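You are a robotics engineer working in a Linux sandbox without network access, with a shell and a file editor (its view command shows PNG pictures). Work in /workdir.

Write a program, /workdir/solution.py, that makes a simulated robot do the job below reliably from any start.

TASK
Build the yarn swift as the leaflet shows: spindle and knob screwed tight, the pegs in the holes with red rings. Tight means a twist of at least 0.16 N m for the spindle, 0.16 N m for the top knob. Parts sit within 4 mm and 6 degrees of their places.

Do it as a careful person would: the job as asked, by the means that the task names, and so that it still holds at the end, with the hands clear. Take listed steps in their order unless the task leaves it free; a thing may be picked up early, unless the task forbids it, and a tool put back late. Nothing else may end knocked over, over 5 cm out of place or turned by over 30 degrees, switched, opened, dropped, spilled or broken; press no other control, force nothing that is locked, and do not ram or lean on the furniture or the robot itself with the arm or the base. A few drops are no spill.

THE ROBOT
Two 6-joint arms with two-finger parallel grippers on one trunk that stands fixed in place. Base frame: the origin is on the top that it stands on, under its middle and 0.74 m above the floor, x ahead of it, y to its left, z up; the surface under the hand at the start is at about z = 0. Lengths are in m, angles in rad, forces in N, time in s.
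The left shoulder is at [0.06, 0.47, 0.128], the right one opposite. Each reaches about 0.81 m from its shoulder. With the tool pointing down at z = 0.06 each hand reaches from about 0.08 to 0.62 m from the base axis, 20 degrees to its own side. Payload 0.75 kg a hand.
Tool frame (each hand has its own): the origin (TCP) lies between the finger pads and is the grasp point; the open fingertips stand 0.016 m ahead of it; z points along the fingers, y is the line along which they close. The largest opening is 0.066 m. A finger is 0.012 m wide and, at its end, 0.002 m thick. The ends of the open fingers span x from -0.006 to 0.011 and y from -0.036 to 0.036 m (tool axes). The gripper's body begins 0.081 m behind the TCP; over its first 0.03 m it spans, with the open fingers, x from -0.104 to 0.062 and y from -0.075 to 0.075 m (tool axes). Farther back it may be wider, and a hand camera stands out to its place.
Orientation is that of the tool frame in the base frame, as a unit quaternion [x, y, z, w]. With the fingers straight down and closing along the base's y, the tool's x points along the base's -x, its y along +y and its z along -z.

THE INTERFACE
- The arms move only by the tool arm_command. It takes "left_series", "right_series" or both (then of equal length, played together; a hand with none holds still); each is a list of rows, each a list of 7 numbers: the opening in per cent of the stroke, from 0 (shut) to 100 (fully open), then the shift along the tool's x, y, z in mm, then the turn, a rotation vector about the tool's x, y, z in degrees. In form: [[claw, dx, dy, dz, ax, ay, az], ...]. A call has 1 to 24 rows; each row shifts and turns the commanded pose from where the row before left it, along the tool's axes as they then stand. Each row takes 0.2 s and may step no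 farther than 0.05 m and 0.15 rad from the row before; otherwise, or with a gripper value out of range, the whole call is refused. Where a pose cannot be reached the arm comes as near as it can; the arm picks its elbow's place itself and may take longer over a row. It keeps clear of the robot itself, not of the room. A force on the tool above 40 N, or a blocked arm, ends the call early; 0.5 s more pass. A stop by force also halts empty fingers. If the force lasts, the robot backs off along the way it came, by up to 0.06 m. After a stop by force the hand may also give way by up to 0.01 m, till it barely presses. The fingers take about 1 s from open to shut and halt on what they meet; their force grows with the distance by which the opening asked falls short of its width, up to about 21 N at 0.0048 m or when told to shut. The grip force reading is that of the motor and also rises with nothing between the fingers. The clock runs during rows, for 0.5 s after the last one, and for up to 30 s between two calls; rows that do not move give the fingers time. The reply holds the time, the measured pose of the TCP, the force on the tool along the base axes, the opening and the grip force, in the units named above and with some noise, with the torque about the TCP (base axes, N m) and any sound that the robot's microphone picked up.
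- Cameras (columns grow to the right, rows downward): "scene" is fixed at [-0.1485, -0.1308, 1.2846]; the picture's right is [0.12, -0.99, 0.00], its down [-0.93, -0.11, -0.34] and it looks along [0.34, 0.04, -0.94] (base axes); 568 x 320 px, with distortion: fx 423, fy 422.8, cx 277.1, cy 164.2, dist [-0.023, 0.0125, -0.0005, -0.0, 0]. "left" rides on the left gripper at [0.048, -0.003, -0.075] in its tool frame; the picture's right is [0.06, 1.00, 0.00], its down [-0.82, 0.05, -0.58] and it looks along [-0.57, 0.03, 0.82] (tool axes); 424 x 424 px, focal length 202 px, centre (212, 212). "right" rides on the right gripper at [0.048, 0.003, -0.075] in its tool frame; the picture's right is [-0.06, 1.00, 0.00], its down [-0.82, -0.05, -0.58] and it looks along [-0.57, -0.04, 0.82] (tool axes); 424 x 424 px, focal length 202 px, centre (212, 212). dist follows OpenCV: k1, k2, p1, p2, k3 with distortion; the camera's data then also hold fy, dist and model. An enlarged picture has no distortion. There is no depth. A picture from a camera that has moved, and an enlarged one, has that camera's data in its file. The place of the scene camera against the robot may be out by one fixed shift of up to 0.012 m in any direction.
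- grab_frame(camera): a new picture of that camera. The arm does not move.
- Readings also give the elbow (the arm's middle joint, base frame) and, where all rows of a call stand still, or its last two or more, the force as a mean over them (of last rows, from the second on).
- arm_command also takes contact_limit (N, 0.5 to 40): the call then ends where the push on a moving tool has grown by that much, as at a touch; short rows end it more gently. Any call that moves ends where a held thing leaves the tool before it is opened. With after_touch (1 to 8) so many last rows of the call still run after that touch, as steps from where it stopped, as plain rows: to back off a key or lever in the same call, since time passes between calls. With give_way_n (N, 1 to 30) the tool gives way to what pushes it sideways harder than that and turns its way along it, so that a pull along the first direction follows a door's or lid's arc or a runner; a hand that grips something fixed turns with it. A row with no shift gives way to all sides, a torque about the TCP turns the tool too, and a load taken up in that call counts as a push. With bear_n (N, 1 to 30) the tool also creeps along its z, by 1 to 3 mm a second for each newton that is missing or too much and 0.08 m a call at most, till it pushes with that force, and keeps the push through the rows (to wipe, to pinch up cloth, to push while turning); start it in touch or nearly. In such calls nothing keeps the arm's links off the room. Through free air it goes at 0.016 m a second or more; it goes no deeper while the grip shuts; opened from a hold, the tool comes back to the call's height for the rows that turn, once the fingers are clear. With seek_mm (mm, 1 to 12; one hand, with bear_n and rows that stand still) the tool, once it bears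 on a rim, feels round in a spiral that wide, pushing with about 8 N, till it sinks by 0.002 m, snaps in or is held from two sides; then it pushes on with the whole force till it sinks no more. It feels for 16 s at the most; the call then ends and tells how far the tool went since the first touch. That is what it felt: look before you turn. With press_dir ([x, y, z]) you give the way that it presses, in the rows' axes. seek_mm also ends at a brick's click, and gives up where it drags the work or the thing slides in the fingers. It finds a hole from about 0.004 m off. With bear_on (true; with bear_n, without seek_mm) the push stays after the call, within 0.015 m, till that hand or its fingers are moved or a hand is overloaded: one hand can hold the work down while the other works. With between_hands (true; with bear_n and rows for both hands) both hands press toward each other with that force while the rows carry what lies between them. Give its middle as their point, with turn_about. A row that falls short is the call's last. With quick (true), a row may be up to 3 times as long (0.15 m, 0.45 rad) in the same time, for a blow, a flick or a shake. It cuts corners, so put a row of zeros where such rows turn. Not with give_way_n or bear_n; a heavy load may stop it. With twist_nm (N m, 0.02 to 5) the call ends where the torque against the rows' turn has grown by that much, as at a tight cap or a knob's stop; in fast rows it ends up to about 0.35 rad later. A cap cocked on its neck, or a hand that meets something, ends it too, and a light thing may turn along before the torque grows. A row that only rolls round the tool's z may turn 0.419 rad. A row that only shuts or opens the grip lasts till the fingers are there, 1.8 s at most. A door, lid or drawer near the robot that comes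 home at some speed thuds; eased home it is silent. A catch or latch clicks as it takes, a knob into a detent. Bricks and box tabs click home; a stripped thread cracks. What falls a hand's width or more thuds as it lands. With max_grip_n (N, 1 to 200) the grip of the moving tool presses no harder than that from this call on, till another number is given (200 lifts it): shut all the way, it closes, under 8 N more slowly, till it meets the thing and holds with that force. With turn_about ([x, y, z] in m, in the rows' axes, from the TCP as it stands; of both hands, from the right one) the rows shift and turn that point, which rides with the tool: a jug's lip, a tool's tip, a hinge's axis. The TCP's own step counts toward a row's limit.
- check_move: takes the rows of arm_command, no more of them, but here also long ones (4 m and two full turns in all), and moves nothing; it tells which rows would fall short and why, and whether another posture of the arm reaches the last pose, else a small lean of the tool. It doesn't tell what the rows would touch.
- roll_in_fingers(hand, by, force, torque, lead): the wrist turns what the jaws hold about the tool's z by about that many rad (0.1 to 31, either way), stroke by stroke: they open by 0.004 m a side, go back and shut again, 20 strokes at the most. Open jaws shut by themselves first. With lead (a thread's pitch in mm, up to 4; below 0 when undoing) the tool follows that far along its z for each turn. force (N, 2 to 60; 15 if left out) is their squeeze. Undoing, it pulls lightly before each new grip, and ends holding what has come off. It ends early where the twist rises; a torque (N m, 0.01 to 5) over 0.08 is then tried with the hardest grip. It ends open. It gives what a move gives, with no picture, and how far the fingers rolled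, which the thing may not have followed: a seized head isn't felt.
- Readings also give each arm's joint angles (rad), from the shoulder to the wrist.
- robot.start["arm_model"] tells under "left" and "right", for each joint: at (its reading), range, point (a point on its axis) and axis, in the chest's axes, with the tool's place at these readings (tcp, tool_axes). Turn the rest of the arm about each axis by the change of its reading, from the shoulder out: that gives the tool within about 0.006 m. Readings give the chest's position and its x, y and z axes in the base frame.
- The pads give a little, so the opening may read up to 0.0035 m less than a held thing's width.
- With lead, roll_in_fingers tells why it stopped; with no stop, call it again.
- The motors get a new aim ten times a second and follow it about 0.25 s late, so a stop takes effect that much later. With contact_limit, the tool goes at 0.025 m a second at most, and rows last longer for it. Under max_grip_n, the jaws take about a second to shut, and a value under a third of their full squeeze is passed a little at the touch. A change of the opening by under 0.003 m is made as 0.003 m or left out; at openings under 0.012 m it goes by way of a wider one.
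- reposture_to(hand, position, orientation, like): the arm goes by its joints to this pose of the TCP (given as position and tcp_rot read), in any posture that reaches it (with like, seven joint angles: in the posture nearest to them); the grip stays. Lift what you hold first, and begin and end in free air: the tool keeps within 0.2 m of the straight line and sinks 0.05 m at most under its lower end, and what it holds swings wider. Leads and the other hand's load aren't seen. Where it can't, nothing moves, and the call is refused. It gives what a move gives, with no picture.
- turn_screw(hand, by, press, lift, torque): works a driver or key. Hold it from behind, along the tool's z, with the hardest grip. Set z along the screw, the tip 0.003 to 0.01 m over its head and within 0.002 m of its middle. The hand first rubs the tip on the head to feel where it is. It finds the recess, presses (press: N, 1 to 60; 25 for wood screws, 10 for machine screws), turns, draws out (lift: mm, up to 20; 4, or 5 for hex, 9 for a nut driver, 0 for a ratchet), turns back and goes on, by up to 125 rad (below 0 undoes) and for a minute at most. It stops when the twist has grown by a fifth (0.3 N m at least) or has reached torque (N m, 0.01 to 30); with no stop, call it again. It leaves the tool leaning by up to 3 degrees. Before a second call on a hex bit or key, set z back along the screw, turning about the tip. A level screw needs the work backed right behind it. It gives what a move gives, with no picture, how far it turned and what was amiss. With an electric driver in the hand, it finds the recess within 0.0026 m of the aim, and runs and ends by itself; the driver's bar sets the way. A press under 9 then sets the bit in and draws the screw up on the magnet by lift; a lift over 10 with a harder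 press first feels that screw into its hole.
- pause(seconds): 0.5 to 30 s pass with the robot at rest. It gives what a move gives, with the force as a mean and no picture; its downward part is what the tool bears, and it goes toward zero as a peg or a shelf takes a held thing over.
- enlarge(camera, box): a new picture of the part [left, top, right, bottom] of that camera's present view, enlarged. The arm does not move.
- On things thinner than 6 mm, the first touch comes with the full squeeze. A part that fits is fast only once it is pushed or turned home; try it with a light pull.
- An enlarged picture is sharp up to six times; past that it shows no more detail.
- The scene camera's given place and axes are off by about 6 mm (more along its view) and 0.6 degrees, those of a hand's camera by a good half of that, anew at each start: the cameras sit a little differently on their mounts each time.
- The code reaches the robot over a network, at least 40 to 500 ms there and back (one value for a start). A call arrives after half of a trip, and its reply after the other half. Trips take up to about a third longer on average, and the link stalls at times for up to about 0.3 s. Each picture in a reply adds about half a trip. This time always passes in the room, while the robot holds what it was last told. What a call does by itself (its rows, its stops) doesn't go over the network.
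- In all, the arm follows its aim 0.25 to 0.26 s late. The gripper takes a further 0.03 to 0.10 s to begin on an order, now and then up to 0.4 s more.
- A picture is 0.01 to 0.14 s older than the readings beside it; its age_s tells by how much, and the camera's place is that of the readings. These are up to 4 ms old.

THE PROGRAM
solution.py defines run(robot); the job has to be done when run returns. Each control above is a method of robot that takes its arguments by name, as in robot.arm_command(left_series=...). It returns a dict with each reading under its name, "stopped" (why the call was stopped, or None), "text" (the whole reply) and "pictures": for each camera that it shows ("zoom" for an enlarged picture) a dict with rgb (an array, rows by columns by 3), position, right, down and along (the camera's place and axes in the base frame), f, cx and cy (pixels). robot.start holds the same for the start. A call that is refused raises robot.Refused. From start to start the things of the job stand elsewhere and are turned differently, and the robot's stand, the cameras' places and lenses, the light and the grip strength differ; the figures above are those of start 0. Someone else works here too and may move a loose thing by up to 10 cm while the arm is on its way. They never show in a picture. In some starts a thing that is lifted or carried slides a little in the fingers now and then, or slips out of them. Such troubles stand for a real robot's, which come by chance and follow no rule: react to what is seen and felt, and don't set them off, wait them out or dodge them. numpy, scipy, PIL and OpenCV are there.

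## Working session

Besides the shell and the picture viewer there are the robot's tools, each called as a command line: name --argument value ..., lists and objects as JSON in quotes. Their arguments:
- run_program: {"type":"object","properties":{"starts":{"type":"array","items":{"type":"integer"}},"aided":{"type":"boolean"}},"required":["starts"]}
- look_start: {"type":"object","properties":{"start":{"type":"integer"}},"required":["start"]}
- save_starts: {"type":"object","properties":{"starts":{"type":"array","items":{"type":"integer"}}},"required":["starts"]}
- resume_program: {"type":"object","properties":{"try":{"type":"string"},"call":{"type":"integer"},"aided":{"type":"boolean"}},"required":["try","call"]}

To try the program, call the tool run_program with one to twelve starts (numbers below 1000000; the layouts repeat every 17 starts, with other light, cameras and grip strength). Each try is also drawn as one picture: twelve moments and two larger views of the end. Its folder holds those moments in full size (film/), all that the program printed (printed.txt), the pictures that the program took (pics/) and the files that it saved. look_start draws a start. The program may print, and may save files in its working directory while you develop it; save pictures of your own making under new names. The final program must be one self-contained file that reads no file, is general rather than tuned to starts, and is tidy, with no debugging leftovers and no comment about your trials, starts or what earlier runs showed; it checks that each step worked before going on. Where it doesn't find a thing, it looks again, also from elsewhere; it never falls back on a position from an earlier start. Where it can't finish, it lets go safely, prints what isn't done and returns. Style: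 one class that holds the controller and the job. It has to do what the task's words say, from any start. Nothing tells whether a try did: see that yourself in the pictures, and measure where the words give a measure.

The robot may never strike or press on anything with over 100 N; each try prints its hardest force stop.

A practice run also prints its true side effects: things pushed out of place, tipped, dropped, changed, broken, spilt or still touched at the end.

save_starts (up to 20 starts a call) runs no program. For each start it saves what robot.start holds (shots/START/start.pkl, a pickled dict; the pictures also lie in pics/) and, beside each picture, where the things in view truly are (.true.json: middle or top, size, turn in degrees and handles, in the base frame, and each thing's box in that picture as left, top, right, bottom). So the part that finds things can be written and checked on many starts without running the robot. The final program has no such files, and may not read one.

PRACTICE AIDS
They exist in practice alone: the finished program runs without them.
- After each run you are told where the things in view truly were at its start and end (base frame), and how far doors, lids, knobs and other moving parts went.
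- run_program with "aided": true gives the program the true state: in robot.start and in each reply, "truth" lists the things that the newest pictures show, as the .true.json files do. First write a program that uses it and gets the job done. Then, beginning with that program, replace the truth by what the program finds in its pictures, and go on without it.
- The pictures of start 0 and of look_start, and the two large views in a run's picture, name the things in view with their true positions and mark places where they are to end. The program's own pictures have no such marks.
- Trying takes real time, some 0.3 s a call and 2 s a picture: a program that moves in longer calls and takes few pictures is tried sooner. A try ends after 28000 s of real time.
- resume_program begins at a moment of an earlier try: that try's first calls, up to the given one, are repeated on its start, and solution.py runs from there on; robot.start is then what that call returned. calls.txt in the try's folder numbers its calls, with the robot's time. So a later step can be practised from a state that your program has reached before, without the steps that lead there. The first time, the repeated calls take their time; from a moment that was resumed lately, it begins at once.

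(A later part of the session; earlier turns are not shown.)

run_program --starts '[63,64,65,66,67,68,70,72,73,75,76,79]'

```text
start 63: the program ran to its end; ended at 202 s after 105 calls; force stops 0; side effects: none; picture: runs/031_start63/film.png
truly, at the start (base frame, m): swift foot middle [0.178, -0.056, 0.017], turned 94.0 degrees; thick washer middle [0.38, 0.304, 0.004], turned 21.0 degrees; pale arm middle [0.329, -0.011, 0.021], turned -92.0 degrees; dark arm middle [0.393, -0.013, 0.021], turned -92.0 degrees; yarn peg middle [0.205, 0.253, 0.061], turned 91.0 degrees; yarn peg middle [0.206, 0.153, 0.061], turned 91.0 degrees; yarn peg middle [0.163, -0.241, 0.061], turned 106.0 degrees; yarn peg middle [0.19, -0.337, 0.061], turned 106.0 degrees; spindle middle [0.112, 0.155, 0.015], turned 155.0 degrees; top knob middle [0.263, -0.274, 0.012], turned 36.0 degrees; spindle rack middle [0.205, 0.203, 0.012], turned -89.0 degrees; arm rest middle [0.361, -0.012, 0.006], turned -92.0 degrees; peg holder middle [0.176, -0.289, 0.012], turned -74.0 degrees; leaflet middle [0.549, -0.051, 0.133], turned -90.0 degrees
truly, at the end (base frame, m): swift foot middle [0.128, -0.086, 0.017], turned 94.0 degrees; thick washer middle [0.38, 0.304, 0.004], turned 21.0 degrees; pale arm middle [0.329, -0.011, 0.021], turned -92.0 degrees; dark arm middle [0.393, -0.013, 0.021], turned -92.0 degrees; yarn peg middle [0.205, 0.253, 0.061], turned 91.0 degrees; yarn peg middle [0.206, 0.153, 0.061], turned 91.0 degrees; yarn peg middle [0.163, -0.241, 0.061], turned 106.0 degrees; yarn peg middle [0.19, -0.337, 0.061], turned 106.0 degrees; spindle middle [0.112, 0.155, 0.015], turned 155.0 degrees; top knob middle [0.263, -0.274, 0.012],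 turned 36.0 degrees; peg holder middle [0.176, -0.289, 0.012], turned -74.0 degrees; lid frame middle [0.313, 0.555, 0.015], turned -90.0 degrees; frame rest middle [0.313, 0.555, 0.005], turned -90.0 degrees; arm rest middle [0.361, -0.012, 0.006], turned -92.0 degrees; eye white middle [0.198, 0.529, 0.006], turned -90.0 degrees; iris middle [0.198, 0.63, 0.006], turned 90.0 degrees
While putting on the spindle: the foot stands where the screws can't be turned
While putting on the spindle: the foot stands where the screws can't be turned
While putting on the spindle: the foot stands where the screws can't be turned
While putting on the spindle: the foot stands where the screws can't be turned
While putting on the spindle: the foot stands where the screws can't be turned
While putting on the spindle: the foot stands where the screws can't be turned

start 64: the program ran to its end; ended at 1630 s after 736 calls; force stops 0; side effects: none; picture: runs/031_start64/film.png
truly, at the start (base frame, m): swift foot middle [0.292, -0.251, 0.017], turned -69.0 degrees; thick washer middle [0.182, 0.088, 0.004], turned 117.0 degrees; pale arm middle [0.431, -0.257, 0.021], turned -93.0 degrees; dark arm middle [0.495, -0.26, 0.021], turned -93.0 degrees; yarn peg middle [0.311, 0.041, 0.061], turned 77.0 degrees; yarn peg middle [0.289, -0.056, 0.061], turned 77.0 degrees; yarn peg middle [0.296, -0.415, 0.061], turned 77.0 degrees; yarn peg middle [0.274, -0.513, 0.061], turned 77.0 degrees; spindle middle [0.241, -0.052, 0.02], turned 177.0 degrees; top knob middle [0.189, -0.568, 0.012], turned -117.0 degrees; peg holder middle [0.285, -0.464, 0.012], turned -103.0 degrees; lid frame middle [0.413, 0.355, 0.015], turned -90.0 degrees; iris middle [0.298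, 0.43, 0.006], turned 90.0 degrees; thumb nut middle [0.503, 0.46, 0.006], turned 90.0 degrees; frame rest middle [0.413, 0.355, 0.005], turned -90.0 degrees; thumb nut middle [0.503, 0.4, 0.006], turned 90.0 degrees
truly, at the end (base frame, m): swift foot middle [0.272, -0.281, 0.017], turned -80.0 degrees; thick washer middle [0.272, -0.282, 0.06], turned -156.0 degrees; pale arm middle [0.272, -0.281, 0.073], turned -115.0 degrees; dark arm middle [0.272, -0.281, 0.073], turned 156.0 degrees; yarn peg middle [0.135, -0.219, 0.119], turned 149.0 degrees; yarn peg middle [0.334, -0.144, 0.119], turned 78.0 degrees; yarn peg middle [0.409, -0.343, 0.119], turned 73.0 degrees; yarn peg middle [0.209, -0.417, 0.119], turned 99.0 degrees; spindle middle [0.272, -0.281, 0.059], turned -78.0 degrees; top knob middle [0.272, -0.281, 0.095], turned 137.0 degrees; peg holder middle [0.284, -0.464, 0.012], turned -103.0 degrees; oval plate middle [0.346, 0.63, 0.026], turned -90.0 degrees; iris middle [0.298, 0.43, 0.006], turned 90.0 degrees; eye white middle [0.298, 0.329, 0.006], turned -90.0 degrees; lid frame middle [0.413, 0.355, 0.015], turned -90.0 degrees; frame rest middle [0.413, 0.355, 0.005], turned -90.0 degrees
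While putting on the knob: the right fingers met something
While putting on the knob: the right fingers met something
While putting on the knob: the right fingers met something

start 65: the program ran to its end; ended at 1609 s after 834 calls; force stops 1, the hardest at 40 N; side effects: none; picture: runs/031_start65/film.png
truly, at the start (base frame, m): swift foot middle [0.196, -0.1, 0.017], turned -76.0 degrees; thick washer middle [0.473, 0.217, 0.004], turned 180.0 degrees; pale arm middle [0.369, -0.12, 0.021], turned -87.0 degrees; dark arm middle [0.47, -0.046, 0.015], turned -87.0 degrees; yarn peg middle [0.288, 0.16, 0.061], turned 90.0 degrees; yarn peg middle [0.288, 0.06, 0.061], turned 90.0 degrees; yarn peg middle [0.293, -0.276, 0.061], turned 90.0 degrees; yarn peg middle [0.293, -0.376, 0.061], turned 90.0 degrees; spindle middle [0.214, 0.082, 0.015], turned -153.0 degrees; top knob middle [0.082, -0.237, 0.012], turned -12.0 degrees; spindle rack middle [0.288, 0.11, 0.012], turned -90.0 degrees; arm rest middle [0.401, -0.118, 0.006], turned -87.0 degrees; peg holder middle [0.293, -0.326, 0.012], turned -90.0 degrees; leaflet middle [0.596, -0.104, 0.133], turned -89.0 degrees
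truly, at the end (base frame, m): swift foot middle [0.176, -0.135, 0.017], turned -76.0 degrees; thick washer middle [0.176, -0.134, 0.06], turned 73.0 degrees; pale arm middle [0.176, -0.135, 0.073], turned 97.0 degrees; dark arm middle [0.176, -0.135, 0.073], turned 6.0 degrees; yarn peg middle [0.159, 0.015, 0.119], turned -5.0 degrees; yarn peg middle [0.027, -0.151, 0.119], turned 112.0 degrees; yarn peg middle [0.193, -0.284, 0.119], turned 84.0 degrees; yarn peg middle [0.326, -0.119, 0.119], turned 130.0 degrees; spindle middle [0.176, -0.135, 0.059], turned -56.0 degrees; top knob middle [0.176, -0.135, 0.095], turned -142.0 degrees; iris middle [0.248, 0.58, 0.006], turned 90.0 degrees; eye white middle [0.248, 0.479, 0.006], turned -90.0 degrees; lid frame middle [0.363, 0.505, 0.015], turned -90.0 degrees; frame rest middle [0.363, 0.505, 0.005], turned -90.0 degrees; thumb nut middle [0.453, 0.55, 0.006], turned 90.0 degrees; thumb nut middle [0.453, 0.61, 0.006], turned 90.0 degrees
While putting on the spindle: the spindle does not find its thread

start 66: the program ran to its end; ended at 1165 s after 655 calls; force stops 0; side effects: none; picture: runs/031_start66/film.png
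truly, at the start (base frame, m): swift foot middle [0.243, -0.271, 0.017], turned -157.0 degrees; thick washer middle [0.304, 0.178, 0.004], turned 71.0 degrees; pale arm middle [0.428, -0.31, 0.021], turned -98.0 degrees; dark arm middle [0.492, -0.318, 0.021], turned -98.0 degrees; yarn peg middle [0.237, 0.017, 0.061], turned 112.0 degrees; yarn peg middle [0.274, -0.076, 0.061], turned 112.0 degrees; yarn peg middle [0.316, -0.429, 0.061], turned 86.0 degrees; yarn peg middle [0.309, -0.528, 0.061], turned 86.0 degrees; spindle middle [0.415, 0.131, 0.015], turned 2.0 degrees; top knob middle [0.19, -0.589, 0.012], turned -79.0 degrees; lid frame middle [0.413, 0.355, 0.015], turned -90.0 degrees; iris middle [0.298, 0.43, 0.006], turned 90.0 degrees; thumb nut middle [0.503, 0.46, 0.006], turned 90.0 degrees; frame rest middle [0.413, 0.355, 0.005], turned -90.0 degrees; thumb nut middle [0.503, 0.4, 0.006], turned 90.0 degrees; oval plate middle [0.346, 0.63, 0.026], turned -90.0 degrees
truly, at the end (base frame, m): swift foot middle [0.218, -0.321, 0.017], turned -174.0 degrees; thick washer middle [0.218, -0.321, 0.06], turned 137.0 degrees; pale arm middle [0.218, -0.321, 0.073], turned -98.0 degrees; dark arm middle [0.218, -0.321, 0.073], turned 172.0 degrees; yarn peg middle [0.07, -0.299, 0.119], turned 173.0 degrees; yarn peg middle [0.367, -0.343, 0.119], turned 38.0 degrees; yarn peg middle [0.197, -0.469, 0.119], turned 69.0 degrees; yarn peg middle [0.239, -0.172, 0.119], turned 136.0 degrees; top knob middle [0.218, -0.321, 0.095], turned -166.0 degrees; peg holder middle [0.31, -0.479, 0.012], turned -94.0 degrees; oval plate middle [0.346, 0.63, 0.026], turned -90.0 degrees; iris middle [0.298, 0.43, 0.006], turned 90.0 degrees; eye white middle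 [0.298, 0.329, 0.006], turned -90.0 degrees; lid frame middle [0.413, 0.355, 0.015], turned -90.0 degrees; frame rest middle [0.413, 0.355, 0.005], turned -90.0 degrees; thumb nut middle [0.503, 0.4, 0.006], turned 90.0 degrees
While putting on the knob: the thread of the knob does not catch

start 67: the program ran to its end; ended at 1202 s after 659 calls; force stops 0; side effects: none; picture: runs/031_start67/film.png
truly, at the start (base frame, m): swift foot middle [0.23, -0.111, 0.017], turned -1.0 degrees; thick washer middle [0.378, 0.288, 0.004], turned 28.0 degrees; pale arm middle [0.375, -0.098, 0.021], turned -94.0 degrees; dark arm middle [0.429, -0.048, 0.021], turned -95.0 degrees; yarn peg middle [0.289, 0.116, 0.061], turned 83.0 degrees; yarn peg middle [0.276, 0.017, 0.061], turned 83.0 degrees; yarn peg middle [0.235, -0.251, 0.061], turned 101.0 degrees; yarn peg middle [0.254, -0.349, 0.061], turned 101.0 degrees; spindle middle [0.181, 0.137, 0.015], turned 11.0 degrees; top knob middle [0.258, -0.431, 0.012], turned 75.0 degrees; spindle rack middle [0.283, 0.067, 0.012], turned -97.0 degrees; arm rest middle [0.407, -0.1, 0.006], turned -94.0 degrees; peg holder middle [0.244, -0.3, 0.012], turned -79.0 degrees; leaflet middle [0.589, -0.107, 0.133], turned -92.0 degrees
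truly, at the end (base frame, m): swift foot middle [0.189, -0.128, 0.017], turned -21.0 degrees; thick washer middle [0.189, -0.128, 0.06], turned 137.0 degrees; pale arm middle [0.189, -0.128, 0.073], turned -99.0 degrees; dark arm middle [0.189, -0.128, 0.073], turned -9.0 degrees; yarn peg middle [0.213, 0.02, 0.119], turned 73.0 degrees; yarn peg middle [0.041, -0.106, 0.119], turned 98.0 degrees; yarn peg middle [0.338, -0.151, 0.119], turned 92.0 degrees; yarn peg middle [0.166, -0.277, 0.119], turned 129.0 degrees; spindle middle [0.189, -0.128, 0.059], turned -108.0 degrees; top knob middle [0.189, -0.128, 0.095], turned -11.0 degrees; iris middle [0.248, 0.58, 0.006], turned 90.0 degrees; eye white middle [0.248, 0.479, 0.006], turned -90.0 degrees; lid frame middle [0.363, 0.505, 0.015], turned -90.0 degrees; frame rest middle [0.363, 0.505, 0.005], turned -90.0 degrees; peg holder middle [0.244, -0.3, 0.012], turned -79.0 degrees
While putting on the spindle: the swift is no longer where it was

start 68: the program ran to its end; ended at 938 s after 460 calls; force stops 0; side effects: swift knob is still touched; picture: runs/031_start68/film.png
truly, at the start (base frame, m): swift foot middle [0.237, -0.147, 0.017], turned 88.0 degrees; thick washer middle [0.53, 0.14, 0.004], turned -84.0 degrees; pale arm middle [0.417, -0.111, 0.021], turned -86.0 degrees; dark arm middle [0.481, -0.106, 0.021], turned -86.0 degrees; yarn peg middle [0.304, 0.094, 0.061], turned 70.0 degrees; yarn peg middle [0.27, 0.0, 0.061], turned 70.0 degrees; yarn peg middle [0.244, -0.303, 0.061], turned 115.0 degrees; yarn peg middle [0.287, -0.394, 0.061], turned 115.0 degrees; spindle middle [0.253, 0.215, 0.015], turned -112.0 degrees; top knob middle [0.389, -0.392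, 0.012], turned -99.0 degrees; spindle rack middle [0.287, 0.047, 0.012], turned -110.0 degrees; peg holder middle [0.266, -0.348, 0.012], turned -65.0 degrees; arm rest middle [0.449, -0.108, 0.006], turned -86.0 degrees; leaflet middle [0.638, -0.135, 0.133], turned -87.0 degrees; lid frame middle [0.413, 0.455, 0.015], turned -90.0 degrees
truly, at the end (base frame, m): swift foot middle [0.236, -0.173, 0.017], turned 78.0 degrees; thick washer middle [0.236, -0.173, 0.06], turned -171.0 degrees; pale arm middle [0.236, -0.173, 0.073], turned 130.0 degrees; dark arm middle [0.236, -0.173, 0.073], turned 40.0 degrees; yarn peg middle [0.304, 0.094, 0.061], turned 70.0 degrees; yarn peg middle [0.244, -0.303, 0.061], turned 115.0 degrees; yarn peg middle [0.287, -0.394, 0.061], turned 115.0 degrees; spindle middle [0.236, -0.173, 0.059], turned 94.0 degrees; top knob middle [0.281, -0.536, 0.275], turned -81.0 degrees; spindle rack middle [0.287, 0.047, 0.012], turned -110.0 degrees; arm rest middle [0.448, -0.109, 0.006], turned -86.0 degrees; peg holder middle [0.266, -0.348, 0.012], turned -65.0 degrees; leaflet middle [0.638, -0.135, 0.133], turned -87.0 degrees
While putting on the spindle: the spindle slipped out of the left hand
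While putting on the spindle: the thread of the spindle does not catch
While putting on the washer: the washer slipped out of the left hand
While putting on the knob: the place of the knob is out of reach
While putting on the knob: the foot stands where the screws can't be turned
While putting on the knob: the foot stands where the screws can't be turned

start 70: the program ran to its end; ended at 981 s after 464 calls; force stops 0; side effects: swift knob is still touched; picture: runs/031_start70/film.png
truly, at the start (base frame, m): swift foot middle [0.221, -0.179, 0.017], turned -176.0 degrees; thick washer middle [0.439, 0.036, 0.004], turned -97.0 degrees; pale arm middle [0.412, -0.023, 0.015], turned 85.0 degrees; dark arm middle [0.503, -0.112, 0.021], turned -93.0 degrees; yarn peg middle [0.288, 0.047, 0.061], turned 107.0 degrees; yarn peg middle [0.317, -0.049, 0.061], turned 107.0 degrees; yarn peg middle [0.34, -0.317, 0.061], turned 74.0 degrees; yarn peg middle [0.313, -0.413, 0.061], turned 74.0 degrees; spindle middle [0.308, 0.179, 0.015], turned -179.0 degrees; top knob middle [0.414, -0.49, 0.012], turned 30.0 degrees; spindle rack middle [0.303, -0.001, 0.012], turned -73.0 degrees; peg holder middle [0.327, -0.365, 0.012], turned -106.0 degrees; arm rest middle [0.471, -0.111, 0.006], turned -93.0 degrees; leaflet middle [0.649, -0.146, 0.133], turned -91.0 degrees
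truly, at the end (base frame, m): swift foot middle [0.225, -0.205, 0.017], turned -179.0 degrees; pale arm middle [0.224, -0.205, 0.073], turned 81.0 degrees; dark arm middle [0.224, -0.205, 0.073], turned -9.0 degrees; yarn peg middle [0.288, 0.047, 0.061], turned 107.0 degrees; yarn peg middle [0.317, -0.049, 0.061], turned 107.0 degrees; yarn peg middle [0.34, -0.317, 0.061], turned 74.0 degrees; yarn peg middle [0.313, -0.413, 0.061], turned 74.0 degrees; spindle middle [0.225, -0.205, 0.059], turned 40.0 degrees; top knob middle [0.269, -0.539, 0.269], turned 36.0 degrees; spindle rack middle [0.303, -0.001, 0.012], turned -73.0 degrees; arm rest middle [0.47, -0.111, 0.006], turned -93.0 degrees; peg holder middle [0.327, -0.365, 0.012], turned -106.0 degrees; leaflet middle [0.649, -0.146, 0.133], turned -91.0 degrees
While putting on the spindle: the spindle is no longer where it was
While putting on the pale arm: the pale arm does not go into its place
While putting on the knob: the place of the knob is out of reach
While putting on the knob: the foot stands where the screws can't be turned
While putting on the knob: the foot stands where the screws can't be turned
While putting on the knob: the foot stands where the screws can't be turned

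start 72: the program ran to its end; ended at 829 s after 460 calls; force stops 0; side effects: swift knob is still touched; picture: runs/031_start72/film.png
truly, at the start (base frame, m): swift foot middle [0.196, -0.141, 0.017], turned 34.0 degrees; thick washer middle [0.399, 0.0, 0.004], turned -165.0 degrees; pale arm middle [0.335, -0.15, 0.021], turned -90.0 degrees; dark arm middle [0.399, -0.15, 0.021], turned -90.0 degrees; yarn peg middle [0.141, 0.115, 0.061], turned 95.0 degrees; yarn peg middle [0.15, 0.016, 0.061], turned 95.0 degrees; yarn peg middle [0.243, -0.313, 0.061], turned 100.0 degrees; yarn peg middle [0.261, -0.411, 0.061], turned 100.0 degrees; spindle middle [0.317, 0.138, 0.015], turned -80.0 degrees; top knob middle [0.143, -0.305, 0.012], turned -96.0 degrees; peg holder middle [0.252, -0.362, 0.012], turned -80.0 degrees; leaflet middle [0.536, -0.162, 0.133], turned -92.0 degrees; arm rest middle [0.367, -0.15, 0.006], turned -90.0 degrees; spindle rack middle [0.146, 0.066, 0.012], turned -85.0 degrees
truly, at the end (base frame, m): swift foot middle [0.198, -0.166, 0.017], turned 36.0 degrees; pale arm middle [0.198, -0.166, 0.073], turned 124.0 degrees; dark arm middle [0.198, -0.166, 0.073], turned -145.0 degrees; yarn peg middle [0.141, 0.115, 0.061], turned 95.0 degrees; yarn peg middle [0.15, 0.016, 0.061], turned 95.0 degrees; yarn peg middle [0.243, -0.313, 0.061], turned 100.0 degrees; yarn peg middle [0.261, -0.411, 0.061], turned 100.0 degrees; spindle middle [0.198, -0.166, 0.059], turned -49.0 degrees; top knob middle [0.265, -0.537, 0.272], turned 179.0 degrees; arm rest middle [0.367, -0.15, 0.006], turned -90.0 degrees; spindle rack middle [0.146, 0.066, 0.012], turned -85.0 degrees; peg holder middle [0.252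, -0.362, 0.012], turned -80.0 degrees; leaflet middle [0.536, -0.162, 0.133], turned -92.0 degrees
While putting on the knob: the place of the knob is out of reach
While putting on the knob: the foot stands where the screws can't be turned
While putting on the knob: the foot stands where the screws can't be turned
While putting on the knob: the foot stands where the screws can't be turned
While putting on the knob: the foot stands where the screws can't be turned
While putting on the knob: the foot stands where the screws can't be turned

start 73: the program ran to its end; ended at 1521 s after 755 calls; force stops 0; side effects: none; picture: runs/031_start73/film.png
truly, at the start (base frame, m): swift foot middle [0.27, -0.147, 0.017], turned -121.0 degrees; thick washer middle [0.247, 0.202, 0.004], turned -102.0 degrees; pale arm middle [0.449, -0.144, 0.021], turned -91.0 degrees; dark arm middle [0.513, -0.145, 0.021], turned -91.0 degrees; yarn peg middle [0.318, 0.115, 0.061], turned 104.0 degrees; yarn peg middle [0.342, 0.018, 0.061], turned 104.0 degrees; yarn peg middle [0.302, -0.34, 0.061], turned 80.0 degrees; yarn peg middle [0.285, -0.438, 0.061], turned 80.0 degrees; spindle middle [0.442, 0.183, 0.015], turned -88.0 degrees; top knob middle [0.18, -0.525, 0.012], turned 132.0 degrees; spindle rack middle [0.33, 0.067, 0.012], turned -76.0 degrees; peg holder middle [0.294, -0.389, 0.012], turned -100.0 degrees; arm rest middle [0.481, -0.144, 0.006], turned -91.0 degrees; leaflet middle [0.645, -0.15, 0.133], turned -90.0 degrees
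truly, at the end (base frame, m): swift foot middle [0.262, -0.184, 0.017], turned -121.0 degrees; thick washer middle [0.262, -0.184, 0.06], turned 9.0 degrees; pale arm middle [0.262, -0.184, 0.073], turned -61.0 degrees; dark arm middle [0.262, -0.184, 0.073], turned 29.0 degrees; yarn peg middle [0.131, -0.257, 0.119], turned -161.0 degrees; yarn peg middle [0.188, -0.054, 0.119], turned 168.0 degrees; yarn peg middle [0.392, -0.111, 0.119], turned 126.0 degrees; yarn peg middle [0.336, -0.314, 0.119], turned 108.0 degrees; top knob middle [0.262, -0.184, 0.095], turned 8.0 degrees; iris middle [0.298, 0.53, 0.006], turned 90.0 degrees; eye white middle [0.298, 0.429, 0.006], turned -90.0 degrees; peg holder middle [0.291, -0.391, 0.012], turned -100.0 degrees; lid frame middle [0.413, 0.455, 0.015], turned -90.0 degrees; frame rest middle [0.413, 0.455, 0.005], turned -90.0 degrees; oval plate middle [0.346, 0.73, 0.026], turned -90.0 degrees; thumb nut middle [0.503, 0.56, 0.006], turned 90.0 degrees
While putting on the washer: the left fingers missed the washer
While putting on the knob: the right arm was stopped on its way: out of reach
While setting a peg in the dark arm: the peg and its hole can't be made out

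start 75: the program ran to its end; ended at 1576 s after 635 calls; force stops 0; side effects: none; picture: runs/031_start75/film.png
truly, at the start (base frame, m): swift foot middle [0.188, -0.125, 0.017], turned 165.0 degrees; thick washer middle [0.279, 0.287, 0.004], turned 112.0 degrees; pale arm middle [0.398, -0.111, 0.021], turned -91.0 degrees; dark arm middle [0.462, -0.112, 0.021], turned -91.0 degrees; yarn peg middle [0.287, 0.157, 0.061], turned 106.0 degrees; yarn peg middle [0.315, 0.061, 0.061], turned 106.0 degrees; yarn peg middle [0.302, -0.291, 0.061], turned 95.0 degrees; yarn peg middle [0.311, -0.391, 0.061], turned 95.0 degrees; spindle middle [0.3, 0.002, 0.015], turned -9.0 degrees; top knob middle [0.223, -0.329, 0.012], turned 34.0 degrees; spindle rack middle [0.301, 0.109, 0.012], turned -74.0 degrees; arm rest middle [0.43, -0.111, 0.006], turned -91.0 degrees; leaflet middle [0.595, -0.1, 0.133], turned -90.0 degrees; peg holder middle [0.307, -0.341, 0.012], turned -85.0 degrees
truly, at the end (base frame, m): swift foot middle [0.183, -0.149, 0.017], turned 164.0 degrees; thick washer middle [0.183, -0.149, 0.06], turned 173.0 degrees; pale arm middle [0.06, -0.135, 0.009], turned -96.0 degrees; dark arm middle [0.463, -0.112, 0.021], turned -91.0 degrees; yarn peg middle [0.287, 0.157, 0.061], turned 106.0 degrees; yarn peg middle [0.315, 0.061, 0.061], turned 106.0 degrees; yarn peg middle [0.302, -0.291, 0.061], turned 95.0 degrees; yarn peg middle [0.311, -0.391, 0.061], turned 95.0 degrees; spindle middle [0.183, -0.149, 0.059], turned 35.0 degrees; top knob middle [0.223, -0.329, 0.012], turned 34.0 degrees; iris middle [0.248, 0.58, 0.006], turned 90.0 degrees; eye white middle [0.248, 0.479, 0.006], turned -90.0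 degrees; lid frame middle [0.363, 0.505, 0.015], turned -90.0 degrees; frame rest middle [0.363, 0.505, 0.005], turned -90.0 degrees; spindle rack middle [0.301, 0.109, 0.012], turned -74.0 degrees; peg holder middle [0.307, -0.341, 0.012], turned -85.0 degrees
While putting on the spindle: the spindle slipped out of the right hand
While putting on the washer: the washer slipped out of the left hand
While putting on the pale arm: the pale arm slipped out of the right hand
While putting on the pale arm: there is no room to take the pale arm
While putting on the pale arm: there is no room to take the pale arm
While putting on the pale arm: there is no room to take the pale arm
While putting on the pale arm: there is no room to take the pale arm
While putting on the pale arm: there is no room to take the pale arm
While putting on the pale arm: there is no room to take the pale arm
While putting on the pale arm: there is no room to take the pale arm

start 76: the program ran to its end; ended at 1412 s after 692 calls; force stops 0; side effects: none; picture: runs/031_start76/film.png
truly, at the start (base frame, m): swift foot middle [0.314, -0.141, 0.017], turned 175.0 degrees; thick washer middle [0.165, -0.046, 0.004], turned -35.0 degrees; pale arm middle [0.438, -0.134, 0.021], turned -89.0 degrees; dark arm middle [0.502, -0.134, 0.021], turned -89.0 degrees; yarn peg middle [0.343, 0.118, 0.061], turned 91.0 degrees; yarn peg middle [0.345, 0.018, 0.061], turned 91.0 degrees; yarn peg middle [0.269, -0.268, 0.061], turned 91.0 degrees; yarn peg middle [0.272, -0.368, 0.061], turned 91.0 degrees; spindle middle [0.302, 0.226, 0.015], turned -44.0 degrees; top knob middle [0.457, -0.382, 0.012], turned 104.0 degrees; spindle rack middle [0.344, 0.068, 0.012],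 turned -89.0 degrees; peg holder middle [0.271, -0.318, 0.012], turned -89.0 degrees; arm rest middle [0.47, -0.134, 0.006], turned -89.0 degrees; leaflet middle [0.641, -0.14, 0.133], turned -91.0 degrees; lid frame middle [0.413, 0.455, 0.015], turned -90.0 degrees; frame rest middle [0.413, 0.455, 0.005], turned -90.0 degrees
truly, at the end (base frame, m): swift foot middle [0.308, -0.171, 0.017], turned 167.0 degrees; pale arm middle [0.247, -0.199, 0.043], turned -52.0 degrees; dark arm middle [0.502, -0.134, 0.021], turned -89.0 degrees; yarn peg middle [0.343, 0.118, 0.061], turned 91.0 degrees; yarn peg middle [0.345, 0.018, 0.061], turned 91.0 degrees; yarn peg middle [0.259, -0.28, 0.065], turned 104.0 degrees; yarn peg middle [0.27, -0.37, 0.061], turned 91.0 degrees; iris middle [0.298, 0.53, 0.006], turned 90.0 degrees; eye white middle [0.298, 0.429, 0.006], turned -90.0 degrees; lid frame middle [0.413, 0.455, 0.015], turned -90.0 degrees; frame rest middle [0.413, 0.455, 0.005], turned -90.0 degrees; oval plate middle [0.346, 0.73, 0.026], turned -90.0 degrees; peg holder middle [0.269, -0.32, 0.012], turned -89.0 degrees; thumb nut middle [0.503, 0.56, 0.006], turned 90.0 degrees; thumb nut middle [0.503, 0.5, 0.006], turned 90.0 degrees
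While putting on the washer: the washer slipped out of the right hand
While putting on the pale arm: the pale arm slipped out of the right hand
While putting on the pale arm: the pale arm is nowhere to be seen
While putting on the pale arm: the pale arm is nowhere to be seen
While putting on the pale arm: the pale arm is nowhere to be seen
While putting on the pale arm: the pale arm is nowhere to be seen
While putting on the pale arm: the pale arm is nowhere to be seen
While putting on the pale arm: the pale arm is nowhere to be seen
While putting on the pale arm: the pale arm is nowhere to be seen

start 79: the program ran to its end; ended at 850 s after 446 calls; force stops 0; side effects: none; picture: runs/031_start79/film.png
truly, at the start (base frame, m): swift foot middle [0.207, -0.074, 0.017], turned 88.0 degrees; thick washer middle [0.439, 0.219, 0.004], turned 41.0 degrees; pale arm middle [0.43, -0.112, 0.021], turned -89.0 degrees; dark arm middle [0.508, -0.092, 0.021], turned -90.0 degrees; yarn peg middle [0.21, 0.206, 0.061], turned 103.0 degrees; yarn peg middle [0.233, 0.109, 0.061], turned 103.0 degrees; yarn peg middle [0.336, -0.164, 0.061], turned 89.0 degrees; yarn peg middle [0.335, -0.264, 0.061], turned 89.0 degrees; spindle middle [0.19, 0.058, 0.015], turned 127.0 degrees; top knob middle [0.229, -0.219, 0.012], turned 134.0 degrees; peg holder middle [0.335, -0.214, 0.012], turned -91.0 degrees; spindle rack middle [0.221, 0.158, 0.012], turned -77.0 degrees; arm rest middle [0.475, -0.068, 0.006], turned -90.0 degrees; leaflet middle [0.648, -0.062, 0.133], turned -91.0 degrees
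truly, at the end (base frame, m): swift foot middle [0.207, -0.074, 0.017], turned 88.0 degrees; thick washer middle [0.439, 0.219, 0.004], turned 41.0 degrees; pale arm middle [0.43, -0.112, 0.021], turned -89.0 degrees; dark arm middle [0.508, -0.092, 0.021], turned -90.0 degrees; yarn peg middle [0.21, 0.206, 0.061], turned 103.0 degrees; yarn peg middle [0.233, 0.109, 0.061], turned 103.0 degrees; yarn peg middle [0.336, -0.164, 0.061], turned 89.0 degrees; yarn peg middle [0.335, -0.264, 0.061], turned 89.0 degrees; spindle middle [0.201, -0.077, 0.069], turned -87.0 degrees; top knob middle [0.229, -0.219, 0.012], turned 134.0 degrees; eye white middle [0.298, 0.529, 0.006], turned -90.0 degrees; iris middle [0.298, 0.63, 0.006], turned 90.0 degrees; lid frame middle [0.413, 0.555, 0.015], turned -90.0 degrees; frame rest middle [0.413, 0.555, 0.005], turned -90.0 degrees; thumb nut middle [0.503, 0.6, 0.006], turned 90.0 degrees; thumb nut middle [0.503, 0.66, 0.006], turned 90.0 degrees
While putting on the spindle: the spindle slipped out of the right hand
While putting on the spindle: the spindle is nowhere to be seen
While putting on the spindle: the spindle is nowhere to be seen
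While putting on the spindle: the spindle is nowhere to be seen
While putting on the spindle: the spindle is nowhere to be seen
While putting on the spindle: the spindle is nowhere to be seen
While putting on the spindle: the spindle is nowhere to be seen
While putting on the spindle: the spindle is nowhere to be seen
```

```bash
cd /workdir; ls; wc -l src/*.py; ls runs | tail -15; cat dev/cfg.json
```

```text
dev
pics
runs
shots
solution.py
src
start0
tools
view
   188 src/a_geometry.py
   161 src/b_shapes.py
    51 src/c_vision.py
    98 src/c_x.py
   220 src/c_y.py
   421 src/d_motion.py
   135 src/e_find.py
   199 src/f_plan.py
   118 src/g_handle.py
   428 src/h_job.py
    55 src/i_run.py
  2074 total
030_start62
030_start69
030_start71
031_start63
031_start64
031_start65
031_start66
031_start67
031_start68
031_start70
031_start72
031_start73
031_start75
031_start76
031_start79
{"recover": 1, "troubles": 5, "real": 4500, "75": {"drop": ["spindle", "washer", "pale arm", "dark arm", "knob", "peg"], "troubles": 6}, "76": {"drop": ["spindle", "washer", "pale arm", "dark arm", "knob", "peg"], "troubles": 6}, "79": {"drop": ["spindle", "washer", "pale arm", "dark arm", "knob", "peg"], "troubles": 6}}
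```

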